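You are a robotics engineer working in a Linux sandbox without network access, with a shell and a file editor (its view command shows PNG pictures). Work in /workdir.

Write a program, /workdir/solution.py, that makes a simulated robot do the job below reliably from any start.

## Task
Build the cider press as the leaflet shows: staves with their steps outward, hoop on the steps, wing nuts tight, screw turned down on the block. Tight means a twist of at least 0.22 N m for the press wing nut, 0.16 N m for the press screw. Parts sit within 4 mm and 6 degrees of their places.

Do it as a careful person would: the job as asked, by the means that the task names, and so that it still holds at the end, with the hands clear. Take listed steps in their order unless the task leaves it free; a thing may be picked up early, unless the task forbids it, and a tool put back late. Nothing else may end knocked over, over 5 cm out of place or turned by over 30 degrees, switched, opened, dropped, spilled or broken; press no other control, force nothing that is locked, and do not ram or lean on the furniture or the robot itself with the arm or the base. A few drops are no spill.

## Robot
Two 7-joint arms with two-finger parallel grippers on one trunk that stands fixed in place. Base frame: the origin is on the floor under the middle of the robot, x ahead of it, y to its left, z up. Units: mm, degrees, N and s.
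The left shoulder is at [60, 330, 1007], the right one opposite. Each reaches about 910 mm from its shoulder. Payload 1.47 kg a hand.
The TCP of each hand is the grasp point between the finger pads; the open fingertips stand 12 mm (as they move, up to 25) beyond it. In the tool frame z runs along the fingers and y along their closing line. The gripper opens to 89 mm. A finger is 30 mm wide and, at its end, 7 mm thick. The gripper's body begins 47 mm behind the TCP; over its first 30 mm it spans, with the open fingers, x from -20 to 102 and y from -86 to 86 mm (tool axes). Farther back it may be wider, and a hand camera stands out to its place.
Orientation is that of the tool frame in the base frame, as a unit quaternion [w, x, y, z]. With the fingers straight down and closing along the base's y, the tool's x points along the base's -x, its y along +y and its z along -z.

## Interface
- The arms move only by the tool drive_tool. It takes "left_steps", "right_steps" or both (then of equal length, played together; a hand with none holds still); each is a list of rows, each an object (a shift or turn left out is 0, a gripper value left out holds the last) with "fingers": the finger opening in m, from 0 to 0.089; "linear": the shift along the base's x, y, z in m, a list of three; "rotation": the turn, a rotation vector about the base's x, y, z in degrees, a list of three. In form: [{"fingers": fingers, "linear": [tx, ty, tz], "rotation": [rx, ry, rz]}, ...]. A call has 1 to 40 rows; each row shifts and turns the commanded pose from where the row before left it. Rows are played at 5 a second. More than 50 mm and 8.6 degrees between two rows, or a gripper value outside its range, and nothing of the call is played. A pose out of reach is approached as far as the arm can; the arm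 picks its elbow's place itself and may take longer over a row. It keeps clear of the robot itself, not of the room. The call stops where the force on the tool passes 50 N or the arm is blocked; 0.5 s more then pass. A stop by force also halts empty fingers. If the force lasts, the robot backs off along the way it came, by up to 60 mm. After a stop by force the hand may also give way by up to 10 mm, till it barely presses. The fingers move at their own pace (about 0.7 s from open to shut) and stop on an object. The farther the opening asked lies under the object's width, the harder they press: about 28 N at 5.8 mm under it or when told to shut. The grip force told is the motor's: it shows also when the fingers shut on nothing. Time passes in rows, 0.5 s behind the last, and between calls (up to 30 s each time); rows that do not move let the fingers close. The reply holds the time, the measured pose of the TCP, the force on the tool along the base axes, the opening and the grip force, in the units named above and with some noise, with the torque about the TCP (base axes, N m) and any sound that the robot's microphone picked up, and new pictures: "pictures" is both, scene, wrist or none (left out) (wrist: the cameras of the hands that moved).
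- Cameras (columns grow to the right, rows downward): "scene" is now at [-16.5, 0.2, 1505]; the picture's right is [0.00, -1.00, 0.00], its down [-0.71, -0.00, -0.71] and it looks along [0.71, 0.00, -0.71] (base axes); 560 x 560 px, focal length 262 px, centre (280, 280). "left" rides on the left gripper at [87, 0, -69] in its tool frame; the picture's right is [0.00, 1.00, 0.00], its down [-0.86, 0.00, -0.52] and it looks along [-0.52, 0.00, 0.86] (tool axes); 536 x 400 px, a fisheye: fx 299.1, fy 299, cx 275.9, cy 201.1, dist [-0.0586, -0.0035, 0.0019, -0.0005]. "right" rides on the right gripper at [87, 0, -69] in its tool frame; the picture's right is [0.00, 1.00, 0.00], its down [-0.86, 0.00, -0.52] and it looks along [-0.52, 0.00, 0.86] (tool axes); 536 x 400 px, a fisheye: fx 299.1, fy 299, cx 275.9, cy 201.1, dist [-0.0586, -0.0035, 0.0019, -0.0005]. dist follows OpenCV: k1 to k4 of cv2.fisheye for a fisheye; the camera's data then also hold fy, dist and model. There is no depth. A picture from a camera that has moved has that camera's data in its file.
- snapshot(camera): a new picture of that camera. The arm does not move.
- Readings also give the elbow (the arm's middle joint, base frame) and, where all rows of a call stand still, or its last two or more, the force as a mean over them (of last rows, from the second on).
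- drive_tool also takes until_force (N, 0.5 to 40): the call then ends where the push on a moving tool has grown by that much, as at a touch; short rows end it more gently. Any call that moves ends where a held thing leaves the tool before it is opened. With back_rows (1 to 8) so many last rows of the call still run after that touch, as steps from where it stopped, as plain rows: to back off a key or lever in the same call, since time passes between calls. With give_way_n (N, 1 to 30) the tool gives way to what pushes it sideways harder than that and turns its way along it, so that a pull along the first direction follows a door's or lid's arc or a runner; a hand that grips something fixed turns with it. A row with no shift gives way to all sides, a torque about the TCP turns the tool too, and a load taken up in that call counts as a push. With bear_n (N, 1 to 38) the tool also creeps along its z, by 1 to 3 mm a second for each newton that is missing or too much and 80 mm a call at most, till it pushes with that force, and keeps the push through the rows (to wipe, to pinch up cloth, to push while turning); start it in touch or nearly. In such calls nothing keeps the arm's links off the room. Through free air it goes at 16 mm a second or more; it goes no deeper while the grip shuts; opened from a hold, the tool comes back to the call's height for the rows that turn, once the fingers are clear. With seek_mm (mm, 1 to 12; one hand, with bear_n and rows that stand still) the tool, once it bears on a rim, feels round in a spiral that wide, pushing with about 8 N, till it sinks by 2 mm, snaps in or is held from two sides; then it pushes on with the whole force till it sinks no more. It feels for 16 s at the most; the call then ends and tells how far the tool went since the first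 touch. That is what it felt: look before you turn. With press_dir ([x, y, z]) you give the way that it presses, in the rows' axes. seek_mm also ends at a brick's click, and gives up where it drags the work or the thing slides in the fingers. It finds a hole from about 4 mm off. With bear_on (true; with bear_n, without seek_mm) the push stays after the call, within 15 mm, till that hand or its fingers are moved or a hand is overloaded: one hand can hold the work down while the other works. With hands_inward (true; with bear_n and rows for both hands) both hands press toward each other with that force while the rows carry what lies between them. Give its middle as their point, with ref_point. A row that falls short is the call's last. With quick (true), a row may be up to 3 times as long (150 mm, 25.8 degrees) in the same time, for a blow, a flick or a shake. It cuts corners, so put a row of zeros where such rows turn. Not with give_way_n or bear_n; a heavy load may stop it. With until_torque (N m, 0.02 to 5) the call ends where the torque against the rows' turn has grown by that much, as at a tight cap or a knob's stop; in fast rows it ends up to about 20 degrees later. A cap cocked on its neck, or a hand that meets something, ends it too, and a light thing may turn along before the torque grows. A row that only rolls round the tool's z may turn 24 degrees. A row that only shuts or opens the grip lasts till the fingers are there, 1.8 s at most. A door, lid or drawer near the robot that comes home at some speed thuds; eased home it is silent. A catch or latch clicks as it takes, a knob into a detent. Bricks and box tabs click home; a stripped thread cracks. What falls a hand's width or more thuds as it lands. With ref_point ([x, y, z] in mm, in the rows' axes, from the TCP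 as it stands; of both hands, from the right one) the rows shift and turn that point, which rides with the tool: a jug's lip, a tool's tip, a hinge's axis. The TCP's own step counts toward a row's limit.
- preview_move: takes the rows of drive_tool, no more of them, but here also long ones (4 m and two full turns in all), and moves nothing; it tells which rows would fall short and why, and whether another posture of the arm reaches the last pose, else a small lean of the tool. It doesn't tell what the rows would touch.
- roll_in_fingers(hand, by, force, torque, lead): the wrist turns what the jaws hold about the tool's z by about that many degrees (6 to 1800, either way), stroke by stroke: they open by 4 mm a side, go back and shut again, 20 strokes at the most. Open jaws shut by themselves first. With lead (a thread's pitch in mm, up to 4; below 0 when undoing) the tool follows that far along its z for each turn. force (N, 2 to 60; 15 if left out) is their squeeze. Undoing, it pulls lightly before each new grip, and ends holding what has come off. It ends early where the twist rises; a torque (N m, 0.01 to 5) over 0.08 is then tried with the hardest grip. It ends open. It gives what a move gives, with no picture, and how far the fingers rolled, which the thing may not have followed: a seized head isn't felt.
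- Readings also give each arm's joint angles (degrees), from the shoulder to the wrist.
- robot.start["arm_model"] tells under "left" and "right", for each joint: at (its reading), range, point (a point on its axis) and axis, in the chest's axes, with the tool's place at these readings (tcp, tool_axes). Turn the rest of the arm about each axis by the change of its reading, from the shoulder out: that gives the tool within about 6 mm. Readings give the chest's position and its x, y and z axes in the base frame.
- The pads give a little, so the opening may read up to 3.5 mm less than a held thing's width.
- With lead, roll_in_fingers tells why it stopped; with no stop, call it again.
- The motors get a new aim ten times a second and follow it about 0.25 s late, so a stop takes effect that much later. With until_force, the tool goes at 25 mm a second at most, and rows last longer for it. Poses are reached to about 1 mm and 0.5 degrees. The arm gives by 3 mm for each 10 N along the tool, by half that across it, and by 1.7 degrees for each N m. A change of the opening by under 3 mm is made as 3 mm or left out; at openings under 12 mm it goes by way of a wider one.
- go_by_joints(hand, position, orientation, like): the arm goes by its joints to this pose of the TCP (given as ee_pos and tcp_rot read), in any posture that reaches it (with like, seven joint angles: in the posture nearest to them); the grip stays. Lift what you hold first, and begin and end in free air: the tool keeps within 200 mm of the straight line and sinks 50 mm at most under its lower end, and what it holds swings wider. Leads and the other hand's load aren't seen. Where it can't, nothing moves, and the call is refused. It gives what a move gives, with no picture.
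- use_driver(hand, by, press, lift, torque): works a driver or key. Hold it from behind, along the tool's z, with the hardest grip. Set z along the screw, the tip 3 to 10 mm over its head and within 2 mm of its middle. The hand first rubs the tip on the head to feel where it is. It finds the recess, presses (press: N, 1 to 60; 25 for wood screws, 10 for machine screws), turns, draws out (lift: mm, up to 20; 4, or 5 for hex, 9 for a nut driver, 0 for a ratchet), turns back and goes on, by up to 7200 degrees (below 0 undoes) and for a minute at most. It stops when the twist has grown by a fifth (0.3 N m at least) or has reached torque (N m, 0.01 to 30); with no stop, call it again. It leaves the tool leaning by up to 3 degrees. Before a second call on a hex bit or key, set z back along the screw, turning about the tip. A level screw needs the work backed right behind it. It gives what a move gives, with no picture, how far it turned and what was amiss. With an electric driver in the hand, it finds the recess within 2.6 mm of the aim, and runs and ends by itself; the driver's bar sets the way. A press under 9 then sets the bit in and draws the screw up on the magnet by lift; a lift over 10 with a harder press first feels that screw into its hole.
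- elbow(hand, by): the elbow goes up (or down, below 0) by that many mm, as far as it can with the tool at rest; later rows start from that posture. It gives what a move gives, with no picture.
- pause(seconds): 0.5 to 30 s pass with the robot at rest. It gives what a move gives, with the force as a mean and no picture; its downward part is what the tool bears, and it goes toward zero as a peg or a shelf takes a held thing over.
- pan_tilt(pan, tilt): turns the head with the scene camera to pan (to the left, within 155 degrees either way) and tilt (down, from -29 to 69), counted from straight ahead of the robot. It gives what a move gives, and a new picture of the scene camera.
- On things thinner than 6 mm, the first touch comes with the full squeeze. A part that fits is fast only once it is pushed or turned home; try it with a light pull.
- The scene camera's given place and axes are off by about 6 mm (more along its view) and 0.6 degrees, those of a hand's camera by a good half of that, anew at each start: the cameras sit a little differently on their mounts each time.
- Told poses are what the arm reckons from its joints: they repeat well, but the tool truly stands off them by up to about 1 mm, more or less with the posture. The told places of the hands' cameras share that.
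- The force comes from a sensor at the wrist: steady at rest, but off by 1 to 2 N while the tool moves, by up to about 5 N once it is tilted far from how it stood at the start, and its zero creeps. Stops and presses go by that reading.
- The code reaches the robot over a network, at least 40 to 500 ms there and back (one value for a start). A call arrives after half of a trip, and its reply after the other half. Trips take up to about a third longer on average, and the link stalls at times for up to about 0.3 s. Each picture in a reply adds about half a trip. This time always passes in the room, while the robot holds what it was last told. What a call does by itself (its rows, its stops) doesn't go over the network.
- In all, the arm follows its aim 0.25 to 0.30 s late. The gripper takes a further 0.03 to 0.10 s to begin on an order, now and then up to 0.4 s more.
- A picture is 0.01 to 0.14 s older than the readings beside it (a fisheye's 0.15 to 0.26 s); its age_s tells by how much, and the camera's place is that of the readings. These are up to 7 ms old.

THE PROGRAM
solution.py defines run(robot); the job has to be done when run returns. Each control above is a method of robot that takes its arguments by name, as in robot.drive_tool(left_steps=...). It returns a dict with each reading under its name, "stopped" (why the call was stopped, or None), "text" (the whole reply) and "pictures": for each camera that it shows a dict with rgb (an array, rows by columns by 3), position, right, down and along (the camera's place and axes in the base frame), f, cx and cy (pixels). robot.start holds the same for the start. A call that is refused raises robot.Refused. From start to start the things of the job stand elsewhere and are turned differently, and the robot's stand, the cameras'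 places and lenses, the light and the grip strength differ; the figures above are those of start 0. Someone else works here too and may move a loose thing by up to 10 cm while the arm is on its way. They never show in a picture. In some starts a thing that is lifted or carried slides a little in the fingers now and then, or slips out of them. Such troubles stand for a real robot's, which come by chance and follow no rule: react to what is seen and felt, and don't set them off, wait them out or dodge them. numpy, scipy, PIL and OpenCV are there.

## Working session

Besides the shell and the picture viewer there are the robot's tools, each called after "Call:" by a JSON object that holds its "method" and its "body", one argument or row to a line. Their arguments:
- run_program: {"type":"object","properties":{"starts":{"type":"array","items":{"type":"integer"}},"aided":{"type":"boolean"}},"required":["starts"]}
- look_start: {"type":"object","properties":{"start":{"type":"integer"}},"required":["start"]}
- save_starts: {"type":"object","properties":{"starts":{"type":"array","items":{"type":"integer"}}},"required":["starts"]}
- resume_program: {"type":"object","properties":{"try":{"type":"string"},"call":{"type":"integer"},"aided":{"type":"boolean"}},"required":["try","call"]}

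Start 0 reads:
time: 0.0
left_ee_pos: [357.6, 159.4, 1170.9]
left_tcp_rot: [0.0, 0.0, 1.0, 0.0]
left_contact_force: [0.0, 0.0, 0.0]
left_wrist_torque: [0.0, 0.0, 0.0]
left_grip_width: 88.9
left_grasp_force: 0.1
left_joint angles: [60.3, -24.7, -21.3, 105.0, -8.8, 98.1, -140.5]
left_elbow: [37.9, 406.9, 1293.9]
right_ee_pos: [372.4, -121.4, 1178.6]
right_tcp_rot: [0.0, 0.0, 1.0, 0.0]
right_contact_force: [0.0, 0.0, 0.0]
right_wrist_torque: [0.0, 0.0, 0.0]
right_grip_width: 88.9
right_grasp_force: 0.0
right_joint angles: [56.7, -16.9, -17.9, 98.2, -5.1, 97.9, -141.2]
right_elbow: [53.1, -370.0, 1301.8]
chest position: [-0.1, 0.1, 1007.0]
chest axes: [[1.0, 0.0, 0.0], [0.0, 1.0, 0.0], [0.0, 0.0, 1.0]]
head pan, tilt: [0.2, 45.0]
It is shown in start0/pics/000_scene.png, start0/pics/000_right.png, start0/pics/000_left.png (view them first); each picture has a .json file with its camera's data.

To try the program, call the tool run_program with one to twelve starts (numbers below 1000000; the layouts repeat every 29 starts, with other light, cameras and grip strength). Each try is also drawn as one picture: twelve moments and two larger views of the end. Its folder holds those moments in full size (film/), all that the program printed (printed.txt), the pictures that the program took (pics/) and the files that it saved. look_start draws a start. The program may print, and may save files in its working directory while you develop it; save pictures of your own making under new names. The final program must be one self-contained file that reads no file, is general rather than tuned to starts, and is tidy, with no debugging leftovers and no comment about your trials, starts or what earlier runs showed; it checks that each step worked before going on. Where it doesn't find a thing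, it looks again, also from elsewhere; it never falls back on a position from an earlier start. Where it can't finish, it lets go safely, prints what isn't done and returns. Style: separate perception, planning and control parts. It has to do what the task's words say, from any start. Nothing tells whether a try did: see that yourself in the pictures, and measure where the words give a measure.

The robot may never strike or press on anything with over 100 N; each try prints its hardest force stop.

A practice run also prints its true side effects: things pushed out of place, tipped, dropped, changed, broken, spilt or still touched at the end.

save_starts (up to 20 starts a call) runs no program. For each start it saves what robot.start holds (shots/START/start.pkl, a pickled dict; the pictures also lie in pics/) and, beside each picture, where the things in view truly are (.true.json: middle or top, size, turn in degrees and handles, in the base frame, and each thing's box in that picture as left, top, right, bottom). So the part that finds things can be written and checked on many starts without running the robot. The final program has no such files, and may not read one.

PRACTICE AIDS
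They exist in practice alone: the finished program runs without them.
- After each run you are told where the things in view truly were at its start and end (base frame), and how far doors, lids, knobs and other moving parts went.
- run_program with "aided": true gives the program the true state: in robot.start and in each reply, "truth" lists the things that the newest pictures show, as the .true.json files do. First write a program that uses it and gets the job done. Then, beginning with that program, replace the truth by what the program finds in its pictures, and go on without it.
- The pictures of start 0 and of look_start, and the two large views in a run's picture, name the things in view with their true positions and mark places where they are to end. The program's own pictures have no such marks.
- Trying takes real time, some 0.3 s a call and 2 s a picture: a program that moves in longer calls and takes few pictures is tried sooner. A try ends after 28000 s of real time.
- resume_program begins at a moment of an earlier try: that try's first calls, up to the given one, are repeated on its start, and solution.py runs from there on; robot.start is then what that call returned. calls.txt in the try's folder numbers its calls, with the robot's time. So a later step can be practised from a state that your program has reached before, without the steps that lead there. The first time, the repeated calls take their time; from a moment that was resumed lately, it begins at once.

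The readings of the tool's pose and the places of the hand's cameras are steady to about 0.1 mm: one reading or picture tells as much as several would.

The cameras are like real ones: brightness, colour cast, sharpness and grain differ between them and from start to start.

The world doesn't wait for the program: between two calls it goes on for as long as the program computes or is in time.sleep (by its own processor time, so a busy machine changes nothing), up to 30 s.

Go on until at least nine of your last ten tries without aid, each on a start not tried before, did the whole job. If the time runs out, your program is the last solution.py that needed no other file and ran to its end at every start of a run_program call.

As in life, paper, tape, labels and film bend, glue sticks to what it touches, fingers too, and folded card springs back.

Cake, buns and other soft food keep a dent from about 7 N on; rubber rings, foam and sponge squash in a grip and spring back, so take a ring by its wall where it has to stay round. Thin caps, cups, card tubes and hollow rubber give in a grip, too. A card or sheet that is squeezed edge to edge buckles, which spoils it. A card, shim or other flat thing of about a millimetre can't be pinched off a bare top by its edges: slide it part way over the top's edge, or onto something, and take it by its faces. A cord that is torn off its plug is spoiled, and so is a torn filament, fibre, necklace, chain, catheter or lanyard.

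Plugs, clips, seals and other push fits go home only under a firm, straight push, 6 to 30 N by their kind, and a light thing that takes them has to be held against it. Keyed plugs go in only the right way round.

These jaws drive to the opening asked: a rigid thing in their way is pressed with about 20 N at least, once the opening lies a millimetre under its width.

```bash
cd /workdir; ls -laR . | head -50; for f in start0/pics/*.json; do echo $f; cat $f; echo; done; nproc; free -g; python3 -V
```

```text
.:
total 16
drwxr-xr-x  4 agent agent 4096 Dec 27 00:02 .
drwxr-xr-x 22 root  root  4096 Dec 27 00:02 ..
drwxr-xr-x  2 agent agent 4096 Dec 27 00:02 pics
drwxr-xr-x  3 agent agent 4096 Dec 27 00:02 start0

./pics:
total 8
drwxr-xr-x 2 agent agent 4096 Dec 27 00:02 .
drwxr-xr-x 4 agent agent 4096 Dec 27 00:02 ..

./start0:
total 12
drwxr-xr-x 3 agent agent 4096 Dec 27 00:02 .
drwxr-xr-x 4 agent agent 4096 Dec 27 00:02 ..
drwxr-xr-x 2 agent agent 4096 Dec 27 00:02 pics

./start0/pics:
total 1204
drwxr-xr-x 2 agent agent   4096 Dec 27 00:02 .
drwxr-xr-x 3 agent agent   4096 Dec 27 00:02 ..
-rw-r--r-- 1 agent agent    267 Jan  1  1970 000_left.json
-rw-r--r-- 1 agent agent 308746 Jan  1  1970 000_left.png
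-rw-r--r-- 1 agent agent    271 Jan  1  1970 000_right.json
-rw-r--r-- 1 agent agent 369620 Jan  1  1970 000_right.png
-rw-r--r-- 1 agent agent    189 Jan  1  1970 000_scene.json
-rw-r--r-- 1 agent agent 526168 Jan  1  1970 000_scene.png
start0/pics/000_left.json
{"position": [271.8, 159.8, 1240.6], "right": [-0.0004, 1.0, 0.0], "down": [0.8559, 0.0003, 0.5172], "along": [0.5172, 0.0003, -0.8559], "f": 299.1, "cx": 275.9, "cy": 201.1, "fy": 299.0, "dist": [-0.0586, -0.0035, 0.0019, -0.0005], "model": "fisheye", "age_s": 0.19}
start0/pics/000_right.json
{"position": [284.8, -122.6, 1247.8], "right": [-0.0007, 1.0, 0.0003], "down": [0.856, 0.0005, 0.5171], "along": [0.5171, 0.0008, -0.8559], "f": 299.1, "cx": 275.9, "cy": 201.1, "fy": 299.0, "dist": [-0.0586, -0.0035, 0.0019, -0.0005], "model": "fisheye", "age_s": 0.198}
start0/pics/000_scene.json
{"position": [-16.5, 0.2, 1505.0], "right": [0.0028, -1.0, 0.0], "down": [-0.7067, -0.002, -0.7075], "along": [0.7075, 0.002, -0.7067], "f": 261.5, "cx": 280.0, "cy": 280.0, "age_s": 0.081}
2
               total        used        free      shared  buff/cache   available
Mem:               3           0           3           0           0           3
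Swap:              0           0           0
Python 3.13.15
```

View /workdir/start0/pics/000_scene.png

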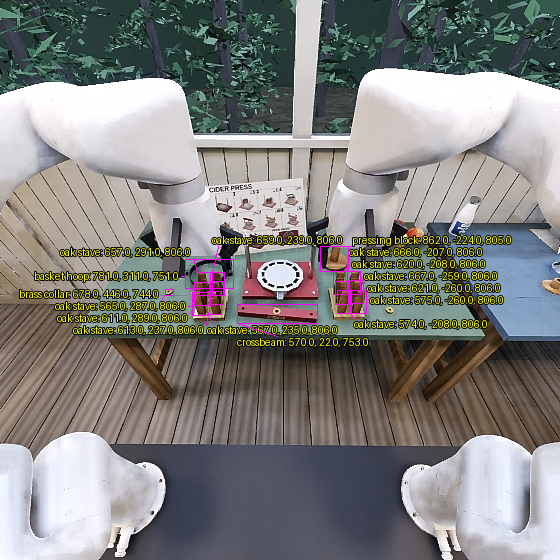

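View /workdir/start0/pics/000_right.png

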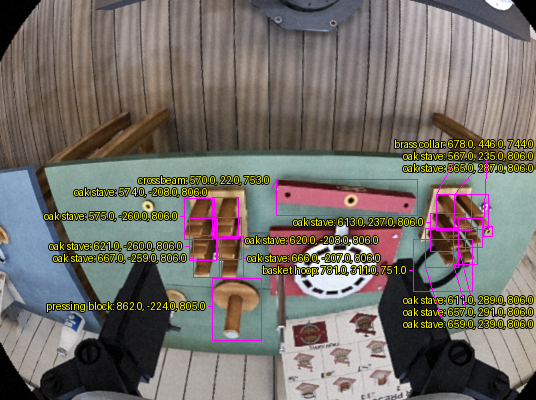

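View /workdir/start0/pics/000_left.png

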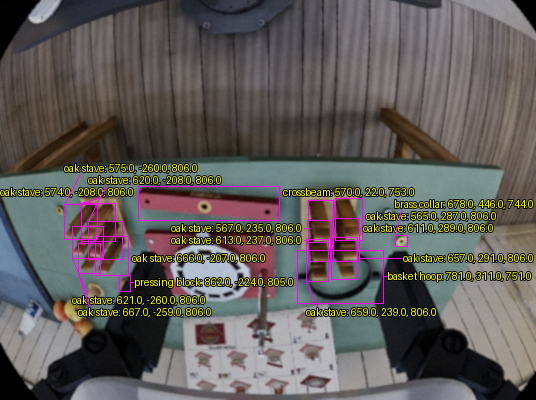

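Call:
{"method": "save_starts", "body": {
  "starts": [0,1,2,3,4,5,6,7,8,9,10,11,12,13,14,15,16,17,18,19]
}}

```text
shots/0: start.pkl, pics/000_scene.true.json, pics/000_right.true.json, pics/000_left.true.json
shots/1: start.pkl, pics/000_scene.true.json, pics/000_right.true.json, pics/000_left.true.json
shots/2: start.pkl, pics/000_scene.true.json, pics/000_right.true.json, pics/000_left.true.json
shots/3: start.pkl, pics/000_scene.true.json, pics/000_right.true.json, pics/000_left.true.json
shots/4: start.pkl, pics/000_scene.true.json, pics/000_right.true.json, pics/000_left.true.json
shots/5: start.pkl, pics/000_scene.true.json, pics/000_right.true.json, pics/000_left.true.json
shots/6: start.pkl, pics/000_scene.true.json, pics/000_right.true.json, pics/000_left.true.json
shots/7: start.pkl, pics/000_scene.true.json, pics/000_right.true.json, pics/000_left.true.json
shots/8: start.pkl, pics/000_scene.true.json, pics/000_right.true.json, pics/000_left.true.json
shots/9: start.pkl, pics/000_scene.true.json, pics/000_right.true.json, pics/000_left.true.json
shots/10: start.pkl, pics/000_scene.true.json, pics/000_right.true.json, pics/000_left.true.json
shots/11: start.pkl, pics/000_scene.true.json, pics/000_right.true.json, pics/000_left.true.json
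shots/12: start.pkl, pics/000_scene.true.json, pics/000_right.true.json, pics/000_left.true.json
shots/13: start.pkl, pics/000_scene.true.json, pics/000_right.true.json, pics/000_left.true.json
shots/14: start.pkl, pics/000_scene.true.json, pics/000_right.true.json, pics/000_left.true.json
shots/15: start.pkl, pics/000_scene.true.json, pics/000_right.true.json, pics/000_left.true.json
shots/16: start.pkl, pics/000_scene.true.json, pics/000_right.true.json, pics/000_left.true.json
shots/17: start.pkl, pics/000_scene.true.json, pics/000_right.true.json, pics/000_left.true.json
shots/18: start.pkl, pics/000_scene.true.json, pics/000_right.true.json, pics/000_left.true.json
shots/19: start.pkl, pics/000_scene.true.json, pics/000_right.true.json, pics/000_left.true.json
```

Call:
{"method": "look_start", "body": {
  "start": 1
}}

```text
time: 0.0
left_ee_pos: [393.3, 243.9, 1114.6]
left_tcp_rot: [0.001, 0.0, 1.0, 0.0]
left_contact_force: [0.0, 0.0, 0.0]
left_wrist_torque: [0.0, 0.0, 0.0]
left_grip_width: 88.8
left_grasp_force: 0.1
left_joint angles: [84.8, -43.2, -44.1, 114.9, -28.8, 98.0, -134.7]
left_elbow: [81.1, 506.1, 1245.8]
right_ee_pos: [461.4, -654.7, 1121.6]
right_tcp_rot: [0.0, 0.0, 1.0, 0.0]
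right_contact_force: [0.0, 0.0, 0.0]
right_wrist_torque: [0.0, 0.0, 0.0]
right_grip_width: 88.8
right_grasp_force: 0.0
right_joint angles: [-11.9, 10.5, -31.2, 80.3, 5.4, 90.7, 137.3]
right_elbow: [149.0, -377.1, 1287.0]
chest position: [0.0, -0.1, 1007.0]
chest axes: [[1.0, -0.0004, 0.0], [0.0004, 1.0, 0.0], [0.0, 0.0, 1.0]]
head pan, tilt: [3.9, 42.4]
pictures: runs/002_start1/pics/000_scene.png, runs/002_start1/pics/000_right.png, runs/002_start1/pics/000_left.png
```

```bash
cd /workdir; cat shots/0/pics/000_scene.true.json; echo; python3 -c "
import pickle,pprint
d=pickle.load(open('shots/0/start.pkl','rb'))
for k,v in d.items():
    if k=='pictures':
        for c,p in v.items(): print(c,{a:(b if a!='rgb' else b.shape) for a,b in p.items()})
    else: print(k, v)
"; ls shots/0/pics; pip list 2>/dev/null
```

```text
{"time_s": 0.0, "things": [{"name": "oak stave", "centre": [565.0, 287.0, 806.0], "size": [28.0, 14.0, 120.0], "yaw": -88.0, "tilt": 0, "foot_top_z": [746.0, 866.0], "box": [192, 292, 207, 315]}, {"name": "oak stave", "centre": [611.0, 289.0, 806.0], "size": [28.0, 14.0, 120.0], "yaw": -88.0, "tilt": 0, "foot_top_z": [746.0, 866.0], "box": [194, 282, 209, 305]}, {"name": "oak stave", "centre": [657.0, 291.0, 806.0], "size": [28.0, 14.0, 120.0], "yaw": -88.0, "tilt": 0, "foot_top_z": [746.0, 866.0], "box": [197, 272, 210, 295]}, {"name": "oak stave", "centre": [567.0, 235.0, 806.0], "size": [28.0, 14.0, 120.0], "yaw": -88.0, "tilt": 0, "foot_top_z": [746.0, 866.0], "box": [207, 291, 221, 314]}, {"name": "oak stave", "centre": [613.0, 237.0, 806.0], "size": [28.0, 14.0, 120.0], "yaw": -88.0, "tilt": 0, "foot_top_z": [746.0, 866.0], "box": [210, 281, 223, 304]}, {"name": "oak stave", "centre": [659.0, 239.0, 806.0], "size": [28.0, 14.0, 120.0], "yaw": -88.0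, "tilt": 0, "foot_top_z": [746.0, 866.0], "box": [212, 272, 224, 295]}, {"name": "oak stave", "centre": [574.0, -208.0, 806.0], "size": [28.0, 14.0, 120.0], "yaw": -89.0, "tilt": 0, "foot_top_z": [746.0, 866.0], "box": [337, 290, 350, 313]}, {"name": "oak stave", "centre": [620.0, -208.0, 806.0], "size": [28.0, 14.0, 120.0], "yaw": -89.0, "tilt": 0, "foot_top_z": [746.0, 866.0], "box": [335, 281, 348, 304]}, {"name": "oak stave", "centre": [666.0, -207.0, 806.0], "size": [28.0, 14.0, 120.0], "yaw": -89.0, "tilt": 0, "foot_top_z": [746.0, 866.0], "box": [333, 271, 345, 294]}, {"name": "oak stave", "centre": [575.0, -260.0, 806.0], "size": [28.0, 14.0, 120.0], "yaw": -89.0, "tilt": 0, "foot_top_z": [746.0, 866.0], "box": [351, 290, 366, 313]}, {"name": "oak stave", "centre": [621.0, -260.0, 806.0], "size": [28.0, 14.0, 120.0], "yaw": -89.0, "tilt": 0, "foot_top_z": [746.0, 866.0], "box": [349, 280, 363, 303]}, {"name": "oak stave", "centre": [667.0, -259.0, 806.0], "size": [28.0, 14.0, 120.0], "yaw": -89.0, "tilt": 0, "foot_top_z": [746.0, 866.0], "box": [347, 271, 360, 294]}, {"name": "basket hoop", "centre": [781.0, 311.0, 751.0], "size": [204.0, 154.0, 22.0], "yaw": -91.0, "tilt": 0, "foot_top_z": [740.0, 762.0], "box": [185, 259, 233, 288]}, {"name": "pressing block", "centre": [862.0, -224.0, 805.0], "size": [119.0, 119.0, 130.0], "yaw": -91.0, "tilt": 0, "foot_top_z": [740.0, 870.0], "box": [320, 246, 348, 271]}, {"name": "crossbeam", "centre": [570.0, 22.0, 753.0], "size": [284.0, 36.0, 26.0], "yaw": -96.0, "tilt": 0, "foot_top_z": [740.0, 766.0], "box": [237, 304, 317, 323]}, {"name": "brass collar", "centre": [678.0, 446.0, 744.0], "size": [26.0, 26.0, 8.0], "yaw": -93.0, "tilt": 0, "foot_top_z": [740.0, 748.0], "box": [165, 289, 173, 295]}]}
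stopped None
text time: 0.0
left_ee_pos: [357.6, 159.4, 1170.9]
left_tcp_rot: [0.0, 0.0, 1.0, 0.0]
left_contact_force: [0.0, 0.0, 0.0]
left_wrist_torque: [0.0, 0.0, 0.0]
left_grip_width: 88.9
left_grasp_force: 0.1
left_joint angles: [60.3, -24.7, -21.3, 105.0, -8.8, 98.1, -140.5]
left_elbow: [37.9, 406.9, 1293.9]
right_ee_pos: [372.4, -121.4, 1178.6]
right_tcp_rot: [0.0, 0.0, 1.0, 0.0]
right_contact_force: [0.0, 0.0, 0.0]
right_wrist_torque: [0.0, 0.0, 0.0]
right_grip_width: 88.9
right_grasp_force: 0.0
right_joint angles: [56.7, -16.9, -17.9, 98.2, -5.1, 97.9, -141.2]
right_elbow: [53.1, -370.0, 1301.8]
chest position: [-0.1, 0.1, 1007.0]
chest axes: [[1.0, 0.0, 0.0], [0.0, 1.0, 0.0], [0.0, 0.0, 1.0]]
head pan, tilt: [0.2, 45.0]
time 0.0
left_ee_pos [357.6, 159.4, 1170.9]
left_tcp_rot [0.0, 0.0, 1.0, 0.0]
left_contact_force [0.0, 0.0, 0.0]
left_wrist_torque [0.0, 0.0, 0.0]
left_grip_width 88.9
left_grasp_force 0.1
left_joint angles [60.3, -24.7, -21.3, 105.0, -8.8, 98.1, -140.5]
left_elbow [37.9, 406.9, 1293.9]
right_ee_pos [372.4, -121.4, 1178.6]
right_tcp_rot [0.0, 0.0, 1.0, 0.0]
right_contact_force [0.0, 0.0, 0.0]
right_wrist_torque [0.0, 0.0, 0.0]
right_grip_width 88.9
right_grasp_force 0.0
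right_joint angles [56.7, -16.9, -17.9, 98.2, -5.1, 97.9, -141.2]
right_elbow [53.1, -370.0, 1301.8]
chest position [-0.1, 0.1, 1007.0]
chest axes [[1.0, 0.0, 0.0], [0.0, 1.0, 0.0], [0.0, 0.0, 1.0]]
head pan, tilt [0.2, 45.0]
scene {'position': array([-1.650e+01,  2.000e-01,  1.505e+03]), 'right': array([ 0.0028, -1.    ,  0.    ]), 'down': array([-0.7067, -0.002 , -0.7075]), 'along': array([ 0.7075,  0.002 , -0.7067]), 'f': 261.5, 'cx': 280.0, 'cy': 280.0, 'age_s': 0.081, 'rgb': (560, 560, 3)}
right {'position': array([ 284.8, -122.6, 1247.8]), 'right': array([-7.e-04,  1.e+00,  3.e-04]), 'down': array([8.560e-01, 5.000e-04, 5.171e-01]), 'along': array([ 5.171e-01,  8.000e-04, -8.559e-01]), 'f': 299.1, 'cx': 275.9, 'cy': 201.1, 'fy': 299.0, 'dist': array([-0.0586, -0.0035,  0.0019, -0.0005]), 'model': 'fisheye', 'age_s': 0.198, 'rgb': (400, 536, 3)}
left {'position': array([ 271.8,  159.8, 1240.6]), 'right': array([-4.e-04,  1.e+00,  0.e+00]), 'down': array([8.559e-01, 3.000e-04, 5.172e-01]), 'along': array([ 5.172e-01,  3.000e-04, -8.559e-01]), 'f': 299.1, 'cx': 275.9, 'cy': 201.1, 'fy': 299.0, 'dist': array([-0.0586, -0.0035,  0.0019, -0.0005]), 'model': 'fisheye', 'age_s': 0.19, 'rgb': (400, 536, 3)}
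arm_model {'left': {'at': [60.26, -24.67, -21.34, 104.98, -8.83, 98.1, -140.53], 'range': [[-175.0, 175.0], [-116.0, 118.0], [-175.0, 175.0], [-3.0, 181.0], [-175.0, 175.0], [-95.0, 178.0], [-175.0, 175.0]], 'point': [[60.0, 330.0, 0.0], [60.0, 330.0, 0.0], [-0.7, 436.2, 266.3], [38.0, 407.1, 286.7], [299.0, 207.5, 410.7], [299.0, 207.5, 410.7], [357.7, 159.3, 313.6]], 'axis': [[0.0, 0.0, -1.0], [0.8683, 0.496, 0.0], [0.207, -0.3624, -0.9088], [0.6448, 0.7491, -0.1519], [-0.7643, 0.6293, -0.1406], [0.6356, 0.772, 0.0001], [0.0001, -0.0002, 1.0]], 'slides': [False, False, False, False, False, False, False], 'tcp': [357.6, 159.3, 163.8], 'tool_axes': [[-1.0, 0.0, 0.0001], [0.0, 1.0, 0.0002], [-0.0001, 0.0002, -1.0]]}, 'right': {'at': [56.72, -16.87, -17.87, 98.17, -5.13, 97.9, -141.16], 'range': [[-175.0, 175.0], [-116.0, 118.0], [-175.0, 175.0], [-3.0, 181.0], [-175.0, 175.0], [-95.0, 178.0], [-175.0, 175.0]], 'point': [[60.0, -330.0, 0.0], [60.0, -330.0, 0.0], [13.3, -401.1, 280.4], [53.0, -370.0, 294.9], [313.3, -169.2, 418.4], [313.3, -169.2, 418.4], [372.5, -121.5, 321.4]], 'axis': [[0.0, 0.0, 1.0], [-0.836, 0.5487, 0.0], [-0.1593, -0.2427, 0.9569], [-0.6345, 0.7678, 0.0891], [0.7713, 0.6215, 0.1375], [-0.6275, 0.7786, 0.0005], [-0.0002, 0.0004, -1.0]], 'slides': [False, False, False, False, False, False, False], 'tcp': [372.4, -121.4, 171.7], 'tool_axes': [[-1.0, -0.0003, 0.0002], [-0.0003, 1.0, 0.0004], [-0.0002, 0.0004, -1.0]]}}
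000_left.json
000_left.png
000_left.true.json
000_right.json
000_right.png
000_right.true.json
000_scene.json
000_scene.png
000_scene.true.json
```

View /workdir/runs/002_start1/pics/000_scene.png

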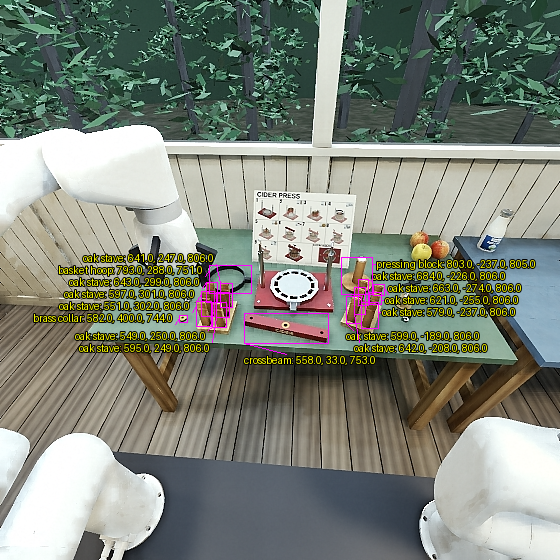

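```bash
cd /workdir; python3 -c "
import json,pickle
for s in range(20):
    seen={}
    for c in ['scene','left','right']:
        for t in json.load(open(f'shots/{s}/pics/000_{c}.true.json'))['things']:
            seen[(t['name'],tuple(t['centre']))]=t
    d=pickle.load(open(f'shots/{s}/start.pkl','rb'))
    print(s,d['left_ee_pos'],d['right_ee_pos'],d['head pan, tilt'], d['chest position'])
    st=[t for t in seen.values() if t['name']=='oak stave']
    print('   staves',len(st),[ (t['centre'][:2],t['yaw']) for t in st[::3]], st[0]['size'], st[0]['centre'][2])
    for t in seen.values():
        if t['name']!='oak stave': print('   ',{k:v for k,v in t.items() if k not in('box','tilt','foot_top_z')})
"

```

```text
0 [357.6, 159.4, 1170.9] [372.4, -121.4, 1178.6] [0.2, 45.0] [-0.1, 0.1, 1007.0]
   staves 12 [([565.0, 287.0], -88.0), ([567.0, 235.0], -88.0), ([574.0, -208.0], -89.0), ([575.0, -260.0], -89.0)] [28.0, 14.0, 120.0] 806.0
    {'name': 'basket hoop', 'centre': [781.0, 311.0, 751.0], 'size': [204.0, 154.0, 22.0], 'yaw': -91.0}
    {'name': 'pressing block', 'centre': [862.0, -224.0, 805.0], 'size': [119.0, 119.0, 130.0], 'yaw': -91.0}
    {'name': 'crossbeam', 'centre': [570.0, 22.0, 753.0], 'size': [284.0, 36.0, 26.0], 'yaw': -96.0}
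    {'name': 'brass collar', 'centre': [678.0, 446.0, 744.0], 'size': [26.0, 26.0, 8.0], 'yaw': -93.0}
1 [393.3, 243.9, 1114.6] [461.4, -654.7, 1121.6] [3.9, 42.4] [0.0, -0.1, 1007.0]
   staves 12 [([551.0, 302.0], -92.0), ([549.0, 250.0], -92.0), ([599.0, -189.0], -113.0), ([579.0, -237.0], -113.0)] [28.0, 14.0, 120.0] 806.0
    {'name': 'basket hoop', 'centre': [793.0, 288.0, 751.0], 'size': [204.0, 154.0, 22.0], 'yaw': -92.0}
    {'name': 'pressing block', 'centre': [803.0, -237.0, 805.0], 'size': [119.0, 119.0, 130.0], 'yaw': -86.0}
    {'name': 'crossbeam', 'centre': [558.0, 33.0, 753.0], 'size': [284.0, 36.0, 26.0], 'yaw': -101.0}
    {'name': 'brass collar', 'centre': [582.0, 400.0, 744.0], 'size': [26.0, 26.0, 8.0], 'yaw': -59.0}
2 [358.4, 158.7, 1187.5] [380.6, -92.3, 1195.5] [2.0, 45.9] [-0.0, -0.0, 1007.0]
   staves 12 [([546.0, 299.0], -95.0), ([541.0, 247.0], -95.0), ([593.0, -214.0], -96.0), ([588.0, -266.0], -96.0)] [28.0, 14.0, 120.0] 806.0
    {'name': 'basket hoop', 'centre': [760.0, 316.0, 751.0], 'size': [204.0, 154.0, 22.0], 'yaw': -93.0}
    {'name': 'pressing block', 'centre': [806.0, -237.0, 805.0], 'size': [119.0, 119.0, 130.0], 'yaw': -90.0}
    {'name': 'crossbeam', 'centre': [577.0, -10.0, 753.0], 'size': [284.0, 36.0, 26.0], 'yaw': -98.0}
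    {'name': 'brass collar', 'centre': [576.0, 405.0, 744.0], 'size': [26.0, 26.0, 8.0], 'yaw': -73.0}
3 [331.8, 207.6, 1159.5] [463.8, -651.6, 1128.2] [-1.9, 37.1] [0.1, 0.2, 1007.1]
   staves 12 [([578.0, 295.0], -91.0), ([577.0, 243.0], -91.0), ([599.0, -211.0], -95.0), ([595.0, -263.0], -95.0)] [28.0, 14.0, 120.0] 806.0
    {'name': 'basket hoop', 'centre': [846.0, 342.0, 751.0], 'size': [204.0, 154.0, 22.0], 'yaw': -91.0}
    {'name': 'pressing block', 'centre': [805.0, -254.0, 805.0], 'size': [119.0, 119.0, 130.0], 'yaw': -79.0}
    {'name': 'crossbeam', 'centre': [592.0, 39.0, 753.0], 'size': [284.0, 36.0, 26.0], 'yaw': -93.0}
    {'name': 'brass collar', 'centre': [576.0, 379.0, 744.0], 'size': [26.0, 26.0, 8.0], 'yaw': -87.0}
4 [350.9, 173.4, 1148.3] [455.3, -661.5, 1071.2] [-1.4, 43.5] [0.2, -0.1, 1007.2]
   staves 12 [([575.0, 274.0], -85.0), ([580.0, 223.0], -85.0), ([590.0, -198.0], -94.0), ([587.0, -250.0], -94.0)] [28.0, 14.0, 120.0] 806.0
    {'name': 'basket hoop', 'centre': [795.0, 297.0, 751.0], 'size': [204.0, 154.0, 22.0], 'yaw': -90.0}
    {'name': 'pressing block', 'centre': [819.0, -245.0, 805.0], 'size': [119.0, 119.0, 130.0], 'yaw': -90.0}
    {'name': 'crossbeam', 'centre': [569.0, 20.0, 753.0], 'size': [284.0, 36.0, 26.0], 'yaw': -77.0}
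    {'name': 'brass collar', 'centre': [669.0, 440.0, 744.0], 'size': [26.0, 26.0, 8.0], 'yaw': -57.0}
5 [331.6, 624.5, 1119.0] [373.7, -117.6, 1186.2] [3.6, 45.0] [-0.1, 0.0, 1007.0]
   staves 12 [([546.0, 287.0], -82.0), ([554.0, 235.0], -82.0), ([572.0, -191.0], -112.0), ([553.0, -239.0], -112.0)] [28.0, 14.0, 120.0] 806.0
    {'name': 'basket hoop', 'centre': [853.0, 333.0, 751.0], 'size': [204.0, 154.0, 22.0], 'yaw': -70.0}
    {'name': 'pressing block', 'centre': [775.0, -220.0, 805.0], 'size': [119.0, 119.0, 130.0], 'yaw': -86.0}
    {'name': 'crossbeam', 'centre': [562.0, 21.0, 753.0], 'size': [284.0, 36.0, 26.0], 'yaw': -93.0}
    {'name': 'brass collar', 'centre': [681.0, 438.0, 744.0], 'size': [26.0, 26.0, 8.0], 'yaw': -108.0}
6 [445.6, 254.6, 1095.5] [370.5, -126.6, 1156.2] [1.0, 36.9] [0.0, 0.1, 1007.1]
   staves 12 [([565.0, 287.0], -109.0), ([548.0, 237.0], -109.0), ([558.0, -206.0], -105.0), ([545.0, -256.0], -105.0)] [28.0, 14.0, 120.0] 806.0
    {'name': 'basket hoop', 'centre': [851.0, 314.0, 751.0], 'size': [204.0, 154.0, 22.0], 'yaw': -79.0}
    {'name': 'pressing block', 'centre': [782.0, -247.0, 805.0], 'size': [119.0, 119.0, 130.0], 'yaw': -96.0}
    {'name': 'crossbeam', 'centre': [584.0, 11.0, 753.0], 'size': [284.0, 36.0, 26.0], 'yaw': -100.0}
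    {'name': 'brass collar', 'centre': [534.0, 402.0, 744.0], 'size': [26.0, 26.0, 8.0], 'yaw': -77.0}
7 [340.4, 194.0, 1186.2] [379.8, -95.0, 1192.4] [0.2, 45.3] [0.0, -0.1, 1006.8]
   staves 12 [([577.0, 296.0], -90.0), ([577.0, 244.0], -90.0), ([560.0, -172.0], -96.0), ([555.0, -223.0], -96.0)] [28.0, 14.0, 120.0] 806.0
    {'name': 'basket hoop', 'centre': [799.0, 317.0, 751.0], 'size': [204.0, 154.0, 22.0], 'yaw': -93.0}
    {'name': 'pressing block', 'centre': [811.0, -242.0, 805.0], 'size': [119.0, 119.0, 130.0], 'yaw': -59.0}
    {'name': 'crossbeam', 'centre': [557.0, 39.0, 753.0], 'size': [284.0, 36.0, 26.0], 'yaw': -88.0}
    {'name': 'brass collar', 'centre': [568.0, 357.0, 744.0], 'size': [26.0, 26.0, 8.0], 'yaw': -102.0}
8 [354.6, 165.4, 1132.7] [360.2, -153.6, 1157.0] [2.1, 36.5] [-0.1, 0.1, 1007.0]
   staves 12 [([535.0, 281.0], -88.0), ([537.0, 229.0], -88.0), ([545.0, -207.0], -80.0), ([554.0, -259.0], -80.0)] [28.0, 14.0, 120.0] 806.0
    {'name': 'basket hoop', 'centre': [922.0, 297.0, 751.0], 'size': [204.0, 154.0, 22.0], 'yaw': -87.0}
    {'name': 'pressing block', 'centre': [788.0, -242.0, 805.0], 'size': [119.0, 119.0, 130.0], 'yaw': -88.0}
    {'name': 'crossbeam', 'centre': [603.0, 2.0, 753.0], 'size': [284.0, 36.0, 26.0], 'yaw': -87.0}
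    {'name': 'brass collar', 'centre': [585.0, 408.0, 744.0], 'size': [26.0, 26.0, 8.0], 'yaw': -66.0}
9 [335.0, 203.3, 1167.4] [369.2, -129.0, 1188.2] [1.1, 45.6] [-0.1, -0.1, 1007.0]
   staves 12 [([553.0, 284.0], -100.0), ([543.0, 233.0], -100.0), ([583.0, -229.0], -76.0), ([596.0, -280.0], -76.0)] [28.0, 14.0, 120.0] 806.0
    {'name': 'basket hoop', 'centre': [819.0, 344.0, 751.0], 'size': [204.0, 154.0, 22.0], 'yaw': -66.0}
    {'name': 'pressing block', 'centre': [796.0, -250.0, 805.0], 'size': [119.0, 119.0, 130.0], 'yaw': -93.0}
    {'name': 'crossbeam', 'centre': [549.0, -14.0, 753.0], 'size': [284.0, 36.0, 26.0], 'yaw': -83.0}
    {'name': 'brass collar', 'centre': [594.0, 346.0, 744.0], 'size': [26.0, 26.0, 8.0], 'yaw': -91.0}
10 [360.4, 152.9, 1126.7] [373.3, -117.3, 1113.6] [1.2, 44.3] [-0.1, 0.1, 1007.0]
   staves 12 [([533.0, 302.0], -92.0), ([532.0, 250.0], -92.0), ([566.0, -223.0], -83.0), ([572.0, -274.0], -83.0)] [28.0, 14.0, 120.0] 806.0
    {'name': 'basket hoop', 'centre': [758.0, 334.0, 751.0], 'size': [204.0, 154.0, 22.0], 'yaw': -89.0}
    {'name': 'pressing block', 'centre': [780.0, -242.0, 805.0], 'size': [119.0, 119.0, 130.0], 'yaw': -107.0}
    {'name': 'crossbeam', 'centre': [563.0, 16.0, 753.0], 'size': [284.0, 36.0, 26.0], 'yaw': -99.0}
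    {'name': 'brass collar', 'centre': [544.0, 394.0, 744.0], 'size': [26.0, 26.0, 8.0], 'yaw': -121.0}
11 [332.4, 624.0, 1116.0] [379.9, -94.1, 1177.4] [7.3, 38.7] [-0.0, -0.0, 1007.1]
   staves 12 [([579.0, 274.0], -94.0), ([575.0, 222.0], -94.0), ([565.0, -190.0], -96.0), ([560.0, -242.0], -96.0)] [28.0, 14.0, 120.0] 806.0
    {'name': 'basket hoop', 'centre': [790.0, 305.0, 751.0], 'size': [204.0, 154.0, 22.0], 'yaw': -90.0}
    {'name': 'pressing block', 'centre': [818.0, -250.0, 805.0], 'size': [119.0, 119.0, 130.0], 'yaw': -77.0}
    {'name': 'crossbeam', 'centre': [558.0, 21.0, 753.0], 'size': [284.0, 36.0, 26.0], 'yaw': -79.0}
    {'name': 'brass collar', 'centre': [626.0, 436.0, 744.0], 'size': [26.0, 26.0, 8.0], 'yaw': -105.0}
12 [358.4, 159.1, 1169.1] [363.7, -146.5, 1196.2] [0.3, 45.0] [-0.1, -0.0, 1007.1]
   staves 12 [([567.0, 270.0], -92.0), ([564.0, 218.0], -92.0), ([570.0, -201.0], -88.0), ([572.0, -253.0], -88.0)] [28.0, 14.0, 120.0] 806.0
    {'name': 'basket hoop', 'centre': [832.0, 290.0, 751.0], 'size': [204.0, 154.0, 22.0], 'yaw': -84.0}
    {'name': 'pressing block', 'centre': [810.0, -230.0, 805.0], 'size': [119.0, 119.0, 130.0], 'yaw': -106.0}
    {'name': 'crossbeam', 'centre': [566.0, 15.0, 753.0], 'size': [284.0, 36.0, 26.0], 'yaw': -78.0}
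    {'name': 'brass collar', 'centre': [558.0, 399.0, 744.0], 'size': [26.0, 26.0, 8.0], 'yaw': -78.0}
13 [349.8, 176.4, 1170.9] [370.8, -582.4, 1071.2] [-3.6, 40.7] [0.0, -0.0, 1007.1]
   staves 12 [([557.0, 277.0], -94.0), ([553.0, 225.0], -94.0), ([584.0, -224.0], -82.0), ([591.0, -276.0], -82.0)] [28.0, 14.0, 120.0] 806.0
    {'name': 'basket hoop', 'centre': [779.0, 347.0, 751.0], 'size': [204.0, 154.0, 22.0], 'yaw': -85.0}
    {'name': 'pressing block', 'centre': [809.0, -259.0, 805.0], 'size': [119.0, 119.0, 130.0], 'yaw': -95.0}
    {'name': 'crossbeam', 'centre': [607.0, -1.0, 753.0], 'size': [284.0, 36.0, 26.0], 'yaw': -90.0}
    {'name': 'brass collar', 'centre': [534.0, 384.0, 744.0], 'size': [26.0, 26.0, 8.0], 'yaw': -116.0}
14 [338.1, 617.9, 1095.5] [455.5, -661.6, 1098.9] [5.4, 47.0] [0.1, 0.0, 1007.2]
   staves 12 [([549.0, 278.0], -91.0), ([548.0, 226.0], -91.0), ([584.0, -190.0], -109.0), ([567.0, -239.0], -109.0)] [28.0, 14.0, 120.0] 806.0
    {'name': 'basket hoop', 'centre': [818.0, 295.0, 751.0], 'size': [204.0, 154.0, 22.0], 'yaw': -116.0}
    {'name': 'pressing block', 'centre': [784.0, -257.0, 805.0], 'size': [119.0, 119.0, 130.0], 'yaw': -85.0}
    {'name': 'crossbeam', 'centre': [567.0, 8.0, 753.0], 'size': [284.0, 36.0, 26.0], 'yaw': -92.0}
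    {'name': 'brass collar', 'centre': [535.0, 365.0, 744.0], 'size': [26.0, 26.0, 8.0], 'yaw': -96.0}
15 [362.2, 148.8, 1147.8] [456.7, -659.9, 1070.7] [3.1, 36.6] [-0.0, -0.0, 1006.9]
   staves 12 [([580.0, 298.0], -100.0), ([571.0, 247.0], -100.0), ([597.0, -229.0], -86.0), ([600.0, -280.0], -86.0)] [28.0, 14.0, 120.0] 806.0
    {'name': 'basket hoop', 'centre': [849.0, 318.0, 751.0], 'size': [204.0, 154.0, 22.0], 'yaw': -78.0}
    {'name': 'pressing block', 'centre': [796.0, -221.0, 805.0], 'size': [119.0, 119.0, 130.0], 'yaw': -90.0}
    {'name': 'crossbeam', 'centre': [548.0, -7.0, 753.0], 'size': [284.0, 36.0, 26.0], 'yaw': -89.0}
    {'name': 'brass collar', 'centre': [547.0, 364.0, 744.0], 'size': [26.0, 26.0, 8.0], 'yaw': -96.0}
16 [351.1, 173.5, 1177.9] [456.0, -660.7, 1099.4] [0.3, 52.3] [0.1, -0.1, 1007.1]
   staves 12 [([574.0, 283.0], -90.0), ([574.0, 231.0], -90.0), ([579.0, -212.0], -90.0), ([579.0, -264.0], -90.0)] [28.0, 14.0, 120.0] 806.0
    {'name': 'basket hoop', 'centre': [832.0, 293.0, 751.0], 'size': [204.0, 154.0, 22.0], 'yaw': -114.0}
    {'name': 'pressing block', 'centre': [789.0, -245.0, 805.0], 'size': [119.0, 119.0, 130.0], 'yaw': -93.0}
    {'name': 'crossbeam', 'centre': [567.0, -10.0, 753.0], 'size': [284.0, 36.0, 26.0], 'yaw': -89.0}
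    {'name': 'brass collar', 'centre': [593.0, 427.0, 744.0], 'size': [26.0, 26.0, 8.0], 'yaw': -82.0}
17 [336.3, 619.6, 1109.3] [372.0, -122.2, 1177.3] [1.6, 50.0] [0.3, 0.0, 1006.9]
   staves 12 [([541.0, 274.0], -88.0), ([543.0, 222.0], -88.0), ([590.0, -208.0], -82.0), ([597.0, -260.0], -82.0)] [28.0, 14.0, 120.0] 806.0
    {'name': 'basket hoop', 'centre': [765.0, 339.0, 751.0], 'size': [204.0, 154.0, 22.0], 'yaw': -96.0}
    {'name': 'pressing block', 'centre': [801.0, -221.0, 805.0], 'size': [119.0, 119.0, 130.0], 'yaw': -92.0}
    {'name': 'crossbeam', 'centre': [580.0, 32.0, 753.0], 'size': [284.0, 36.0, 26.0], 'yaw': -89.0}
    {'name': 'brass collar', 'centre': [542.0, 342.0, 744.0], 'size': [26.0, 26.0, 8.0], 'yaw': -92.0}
18 [332.8, 623.3, 1106.4] [362.7, -147.9, 1128.2] [2.3, 36.0] [0.1, -0.0, 1007.0]
   staves 12 [([557.0, 300.0], -96.0), ([552.0, 248.0], -96.0), ([545.0, -191.0], -96.0), ([539.0, -242.0], -96.0)] [28.0, 14.0, 120.0] 806.0
    {'name': 'basket hoop', 'centre': [785.0, 285.0, 751.0], 'size': [204.0, 154.0, 22.0], 'yaw': -87.0}
    {'name': 'pressing block', 'centre': [776.0, -220.0, 805.0], 'size': [119.0, 119.0, 130.0], 'yaw': -91.0}
    {'name': 'crossbeam', 'centre': [528.0, 5.0, 753.0], 'size': [284.0, 36.0, 26.0], 'yaw': -89.0}
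    {'name': 'brass collar', 'centre': [627.0, 422.0, 744.0], 'size': [26.0, 26.0, 8.0], 'yaw': -96.0}
19 [346.8, 182.2, 1163.0] [377.9, -103.1, 1173.5] [1.8, 46.0] [-0.1, 0.1, 1007.0]
   staves 12 [([559.0, 281.0], -90.0), ([559.0, 229.0], -90.0), ([553.0, -198.0], -100.0), ([543.0, -249.0], -100.0)] [28.0, 14.0, 120.0] 806.0
    {'name': 'basket hoop', 'centre': [769.0, 357.0, 751.0], 'size': [204.0, 154.0, 22.0], 'yaw': -89.0}
    {'name': 'pressing block', 'centre': [844.0, -260.0, 805.0], 'size': [119.0, 119.0, 130.0], 'yaw': -93.0}
    {'name': 'crossbeam', 'centre': [563.0, -2.0, 753.0], 'size': [284.0, 36.0, 26.0], 'yaw': -75.0}
    {'name': 'brass collar', 'centre': [595.0, 371.0, 744.0], 'size': [26.0, 26.0, 8.0], 'yaw': -121.0}
```

```bash
cd /workdir; mkdir -p v; python3 -c "
from PIL import Image
ims=[Image.open(f'shots/{s}/pics/000_scene.png').crop((130,160,450,370)).resize((800,525),Image.LANCZOS) for s in range(6)]
W=Image.new('RGB',(1600,1575))
for i,m in enumerate(ims): W.paste(m,((i%2)*800,(i//2)*525))
W.save('v/a.png')
"
```

```text
(no output)
```

View /workdir/v/a.png

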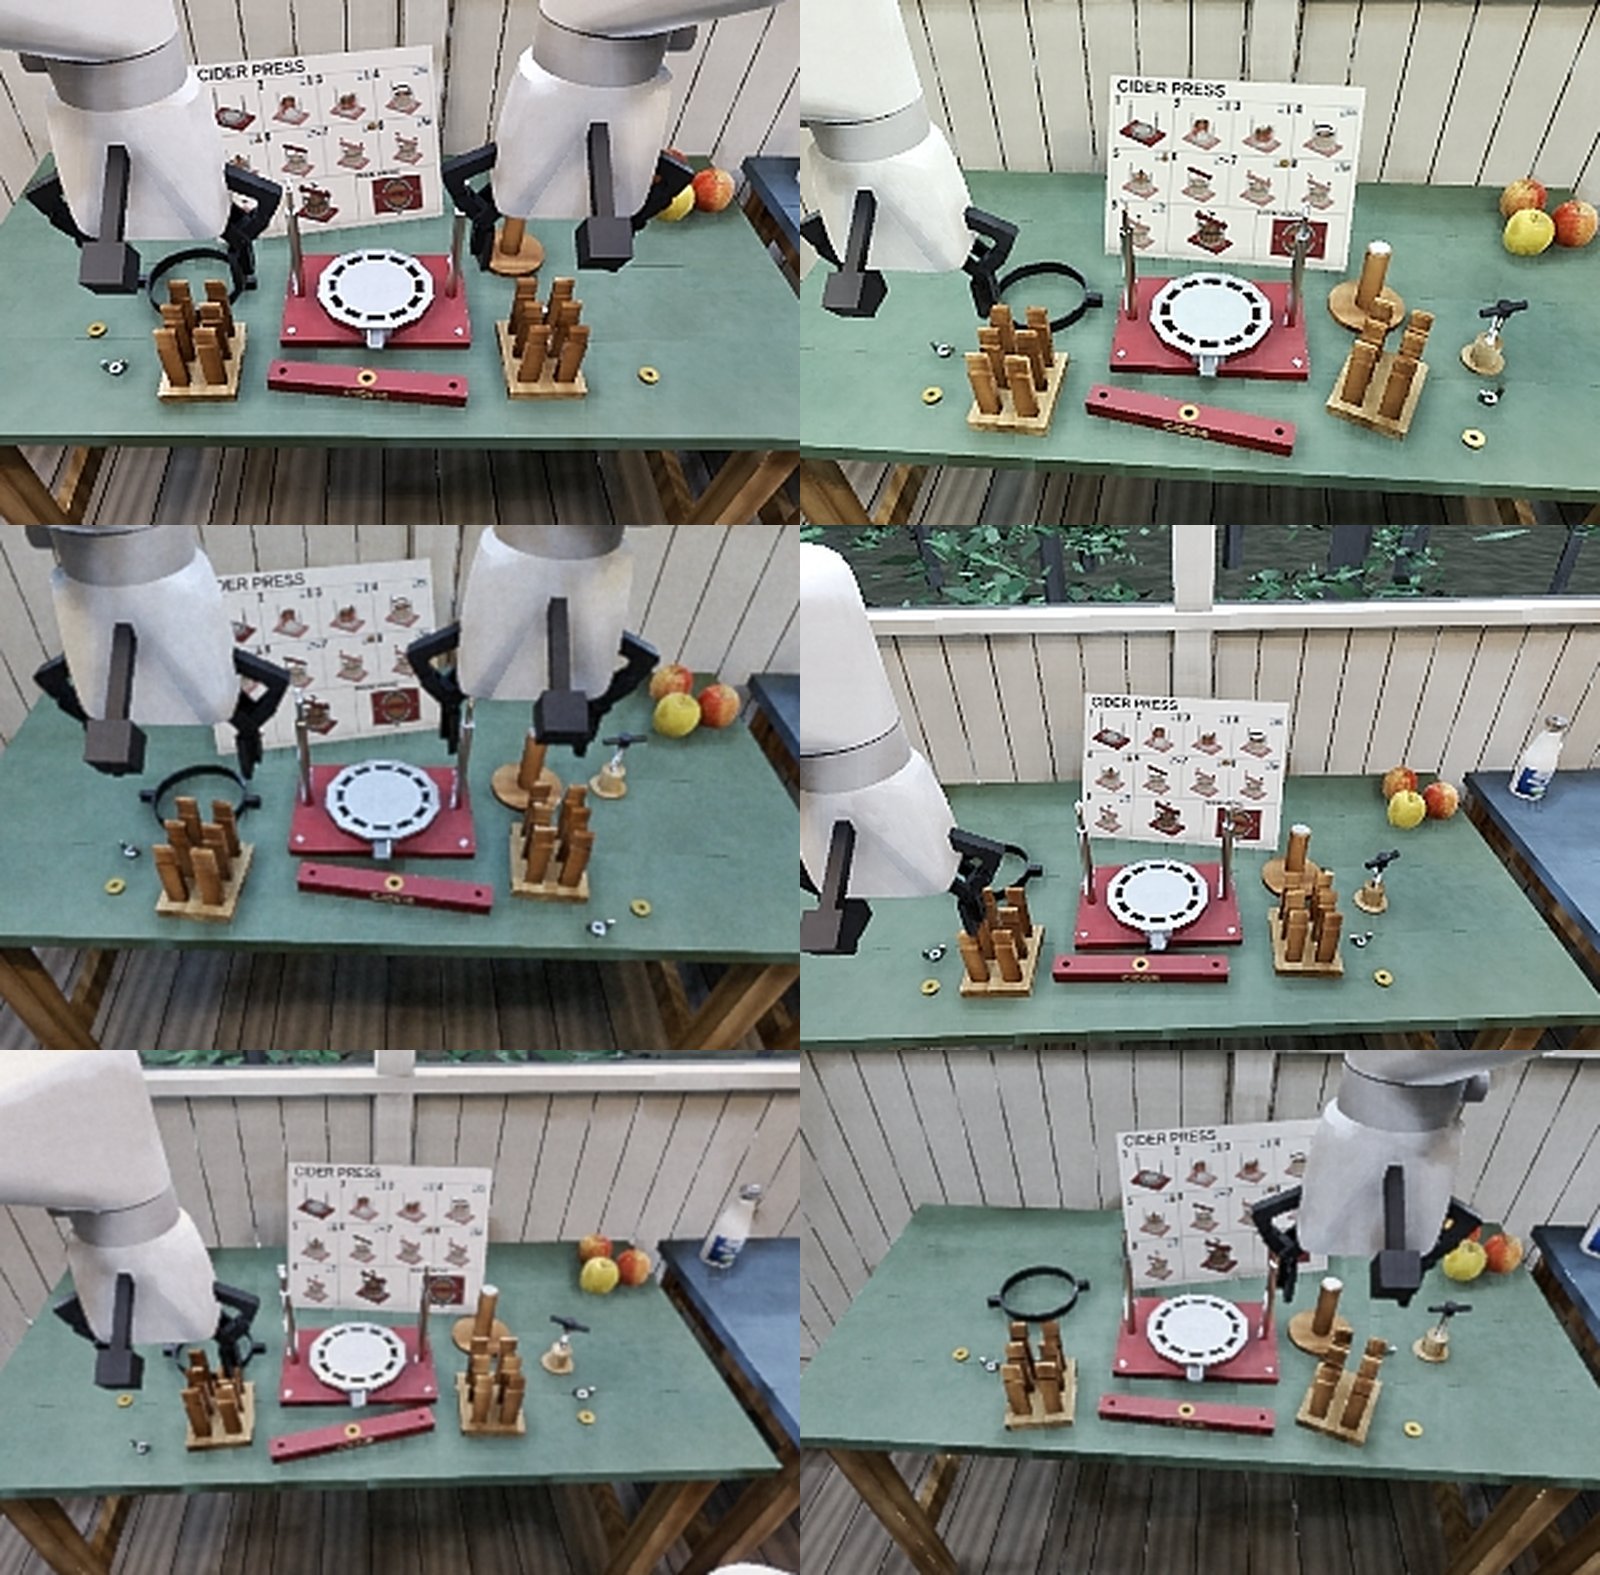

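```bash
cd /workdir; mkdir -p dev; cat > dev/lib0.py <<'EOF'
import numpy as np, pickle, cv2, json
from scipy.spatial.transform import Rotation as Rot
def q2R(q): return Rot.from_quat([q[1],q[2],q[3],q[0]]).as_matrix()
def R2q(R):
    q=Rot.from_matrix(R).as_quat(); return [float(q[3]),float(q[0]),float(q[1]),float(q[2])]
DOWN=np.diag([-1.,1,-1])
def Rz(a): return Rot.from_euler('z',a,degrees=True).as_matrix()
def Ry(a): return Rot.from_euler('y',a,degrees=True).as_matrix()
def Rx(a): return Rot.from_euler('x',a,degrees=True).as_matrix()
def tool(yaw=0,pitch=0): return Rz(yaw)@Ry(-pitch)@DOWN
class B:
    def __init__(s,robot):
        s.r=robot; s.last=robot.start; s.n=0; s.pics=[]
    def pose(s,h): return np.array(s.last[h+'_ee_pos'],float), q2R(s.last[h+'_tcp_rot'])
    def rows(s,h,p,R,step=40,rstep=8,fingers=None):
        p0,R0=s.pose(h); d=np.array(p,float)-p0; rv=Rot.from_matrix(R@R0.T).as_rotvec(degrees=True)
        n=int(max(1,np.ceil(np.linalg.norm(d)/step),np.ceil(np.linalg.norm(rv)/rstep)))
        rows=[{'linear':list(d/n/1000),'rotation':list(rv/n)} for _ in range(n)]
        if fingers is not None: rows[0]['fingers']=fingers/1000
        return rows
    def drive(s,h,rows,**k):
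        for i in range(0,len(rows),40):
            s.last=s.r.drive_tool(**{h+'_steps':rows[i:i+40]},**k)
            if s.last['stopped']: print('STOP',s.last['stopped']); break
        return s.last
    def move(s,h,p,R,step=40,fingers=None,**k):
        s.drive(h,s.rows(h,p,R,step,fingers=fingers),**k)
        p1,R1=s.pose(h)
        print(h,'to',np.round(p,1),'err',np.round(p1-p,1),round(np.degrees(Rot.from_matrix(R@R1.T).magnitude()),2),s.last[h+'_joint angles'],s.last[h+'_contact_force'])
    def snap(s,cam,name):
        r=s.r.snapshot(camera=cam); p=r['pictures'][cam]
        pickle.dump({'pic':p,'truth':r.get('truth'),'read':{k:v for k,v in s.last.items() if k not in('pictures',)}},open(f'{name}.pkl','wb'))
        cv2.imwrite(f'{name}.png',p['rgb'][:,:,::-1])
        if r.get('truth'):
            t=r['truth']; t=t['things'] if isinstance(t,dict) else t
            print(name,[(x['name'],x['centre'],x['size'],x.get('yaw')) for x in t if x['name']!='oak stave'])
        return r
    def look(s,h,target,dist,yaw,pitch,name):
        R=tool(yaw,pitch); al=R@np.array([-.517,0,.856]); c=np.array(target,float)-dist*al
        s.move(h,c-R@np.array([87,0,-69.]),R); s.r.pause(seconds=0.5); return s.snap(h,name)
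EOF
cat > dev/e1.py <<'EOF'
def run(robot):
    b=B(robot)
    print(robot.start.keys()); print(robot.start.get('truth'))
    b.move('left',[400,450,1150],DOWN)
    b.move('right',[400,-450,1150],DOWN)
    print(b.last['text'])
    r=b.snap('scene','s0'); print(r.keys(), r['text'])
    r=robot.pan_tilt(pan=-60,tilt=45); print(r['text'], r.get('truth'))
    r=robot.pan_tilt(pan=0,tilt=45)
    b.move('left',[600,100,1150],DOWN)
    b.look('left',[980,30,870],380,0,20,'leaf0')
    b.look('left',[720,0,760],380,0,-15,'top0')
    b.move('left',[400,450,1150],DOWN)
    b.look('right',[700,-400,740],300,0,-15,'r0')
EOF
cat dev/lib0.py dev/e1.py > solution.py
```

```text
(no output)
```

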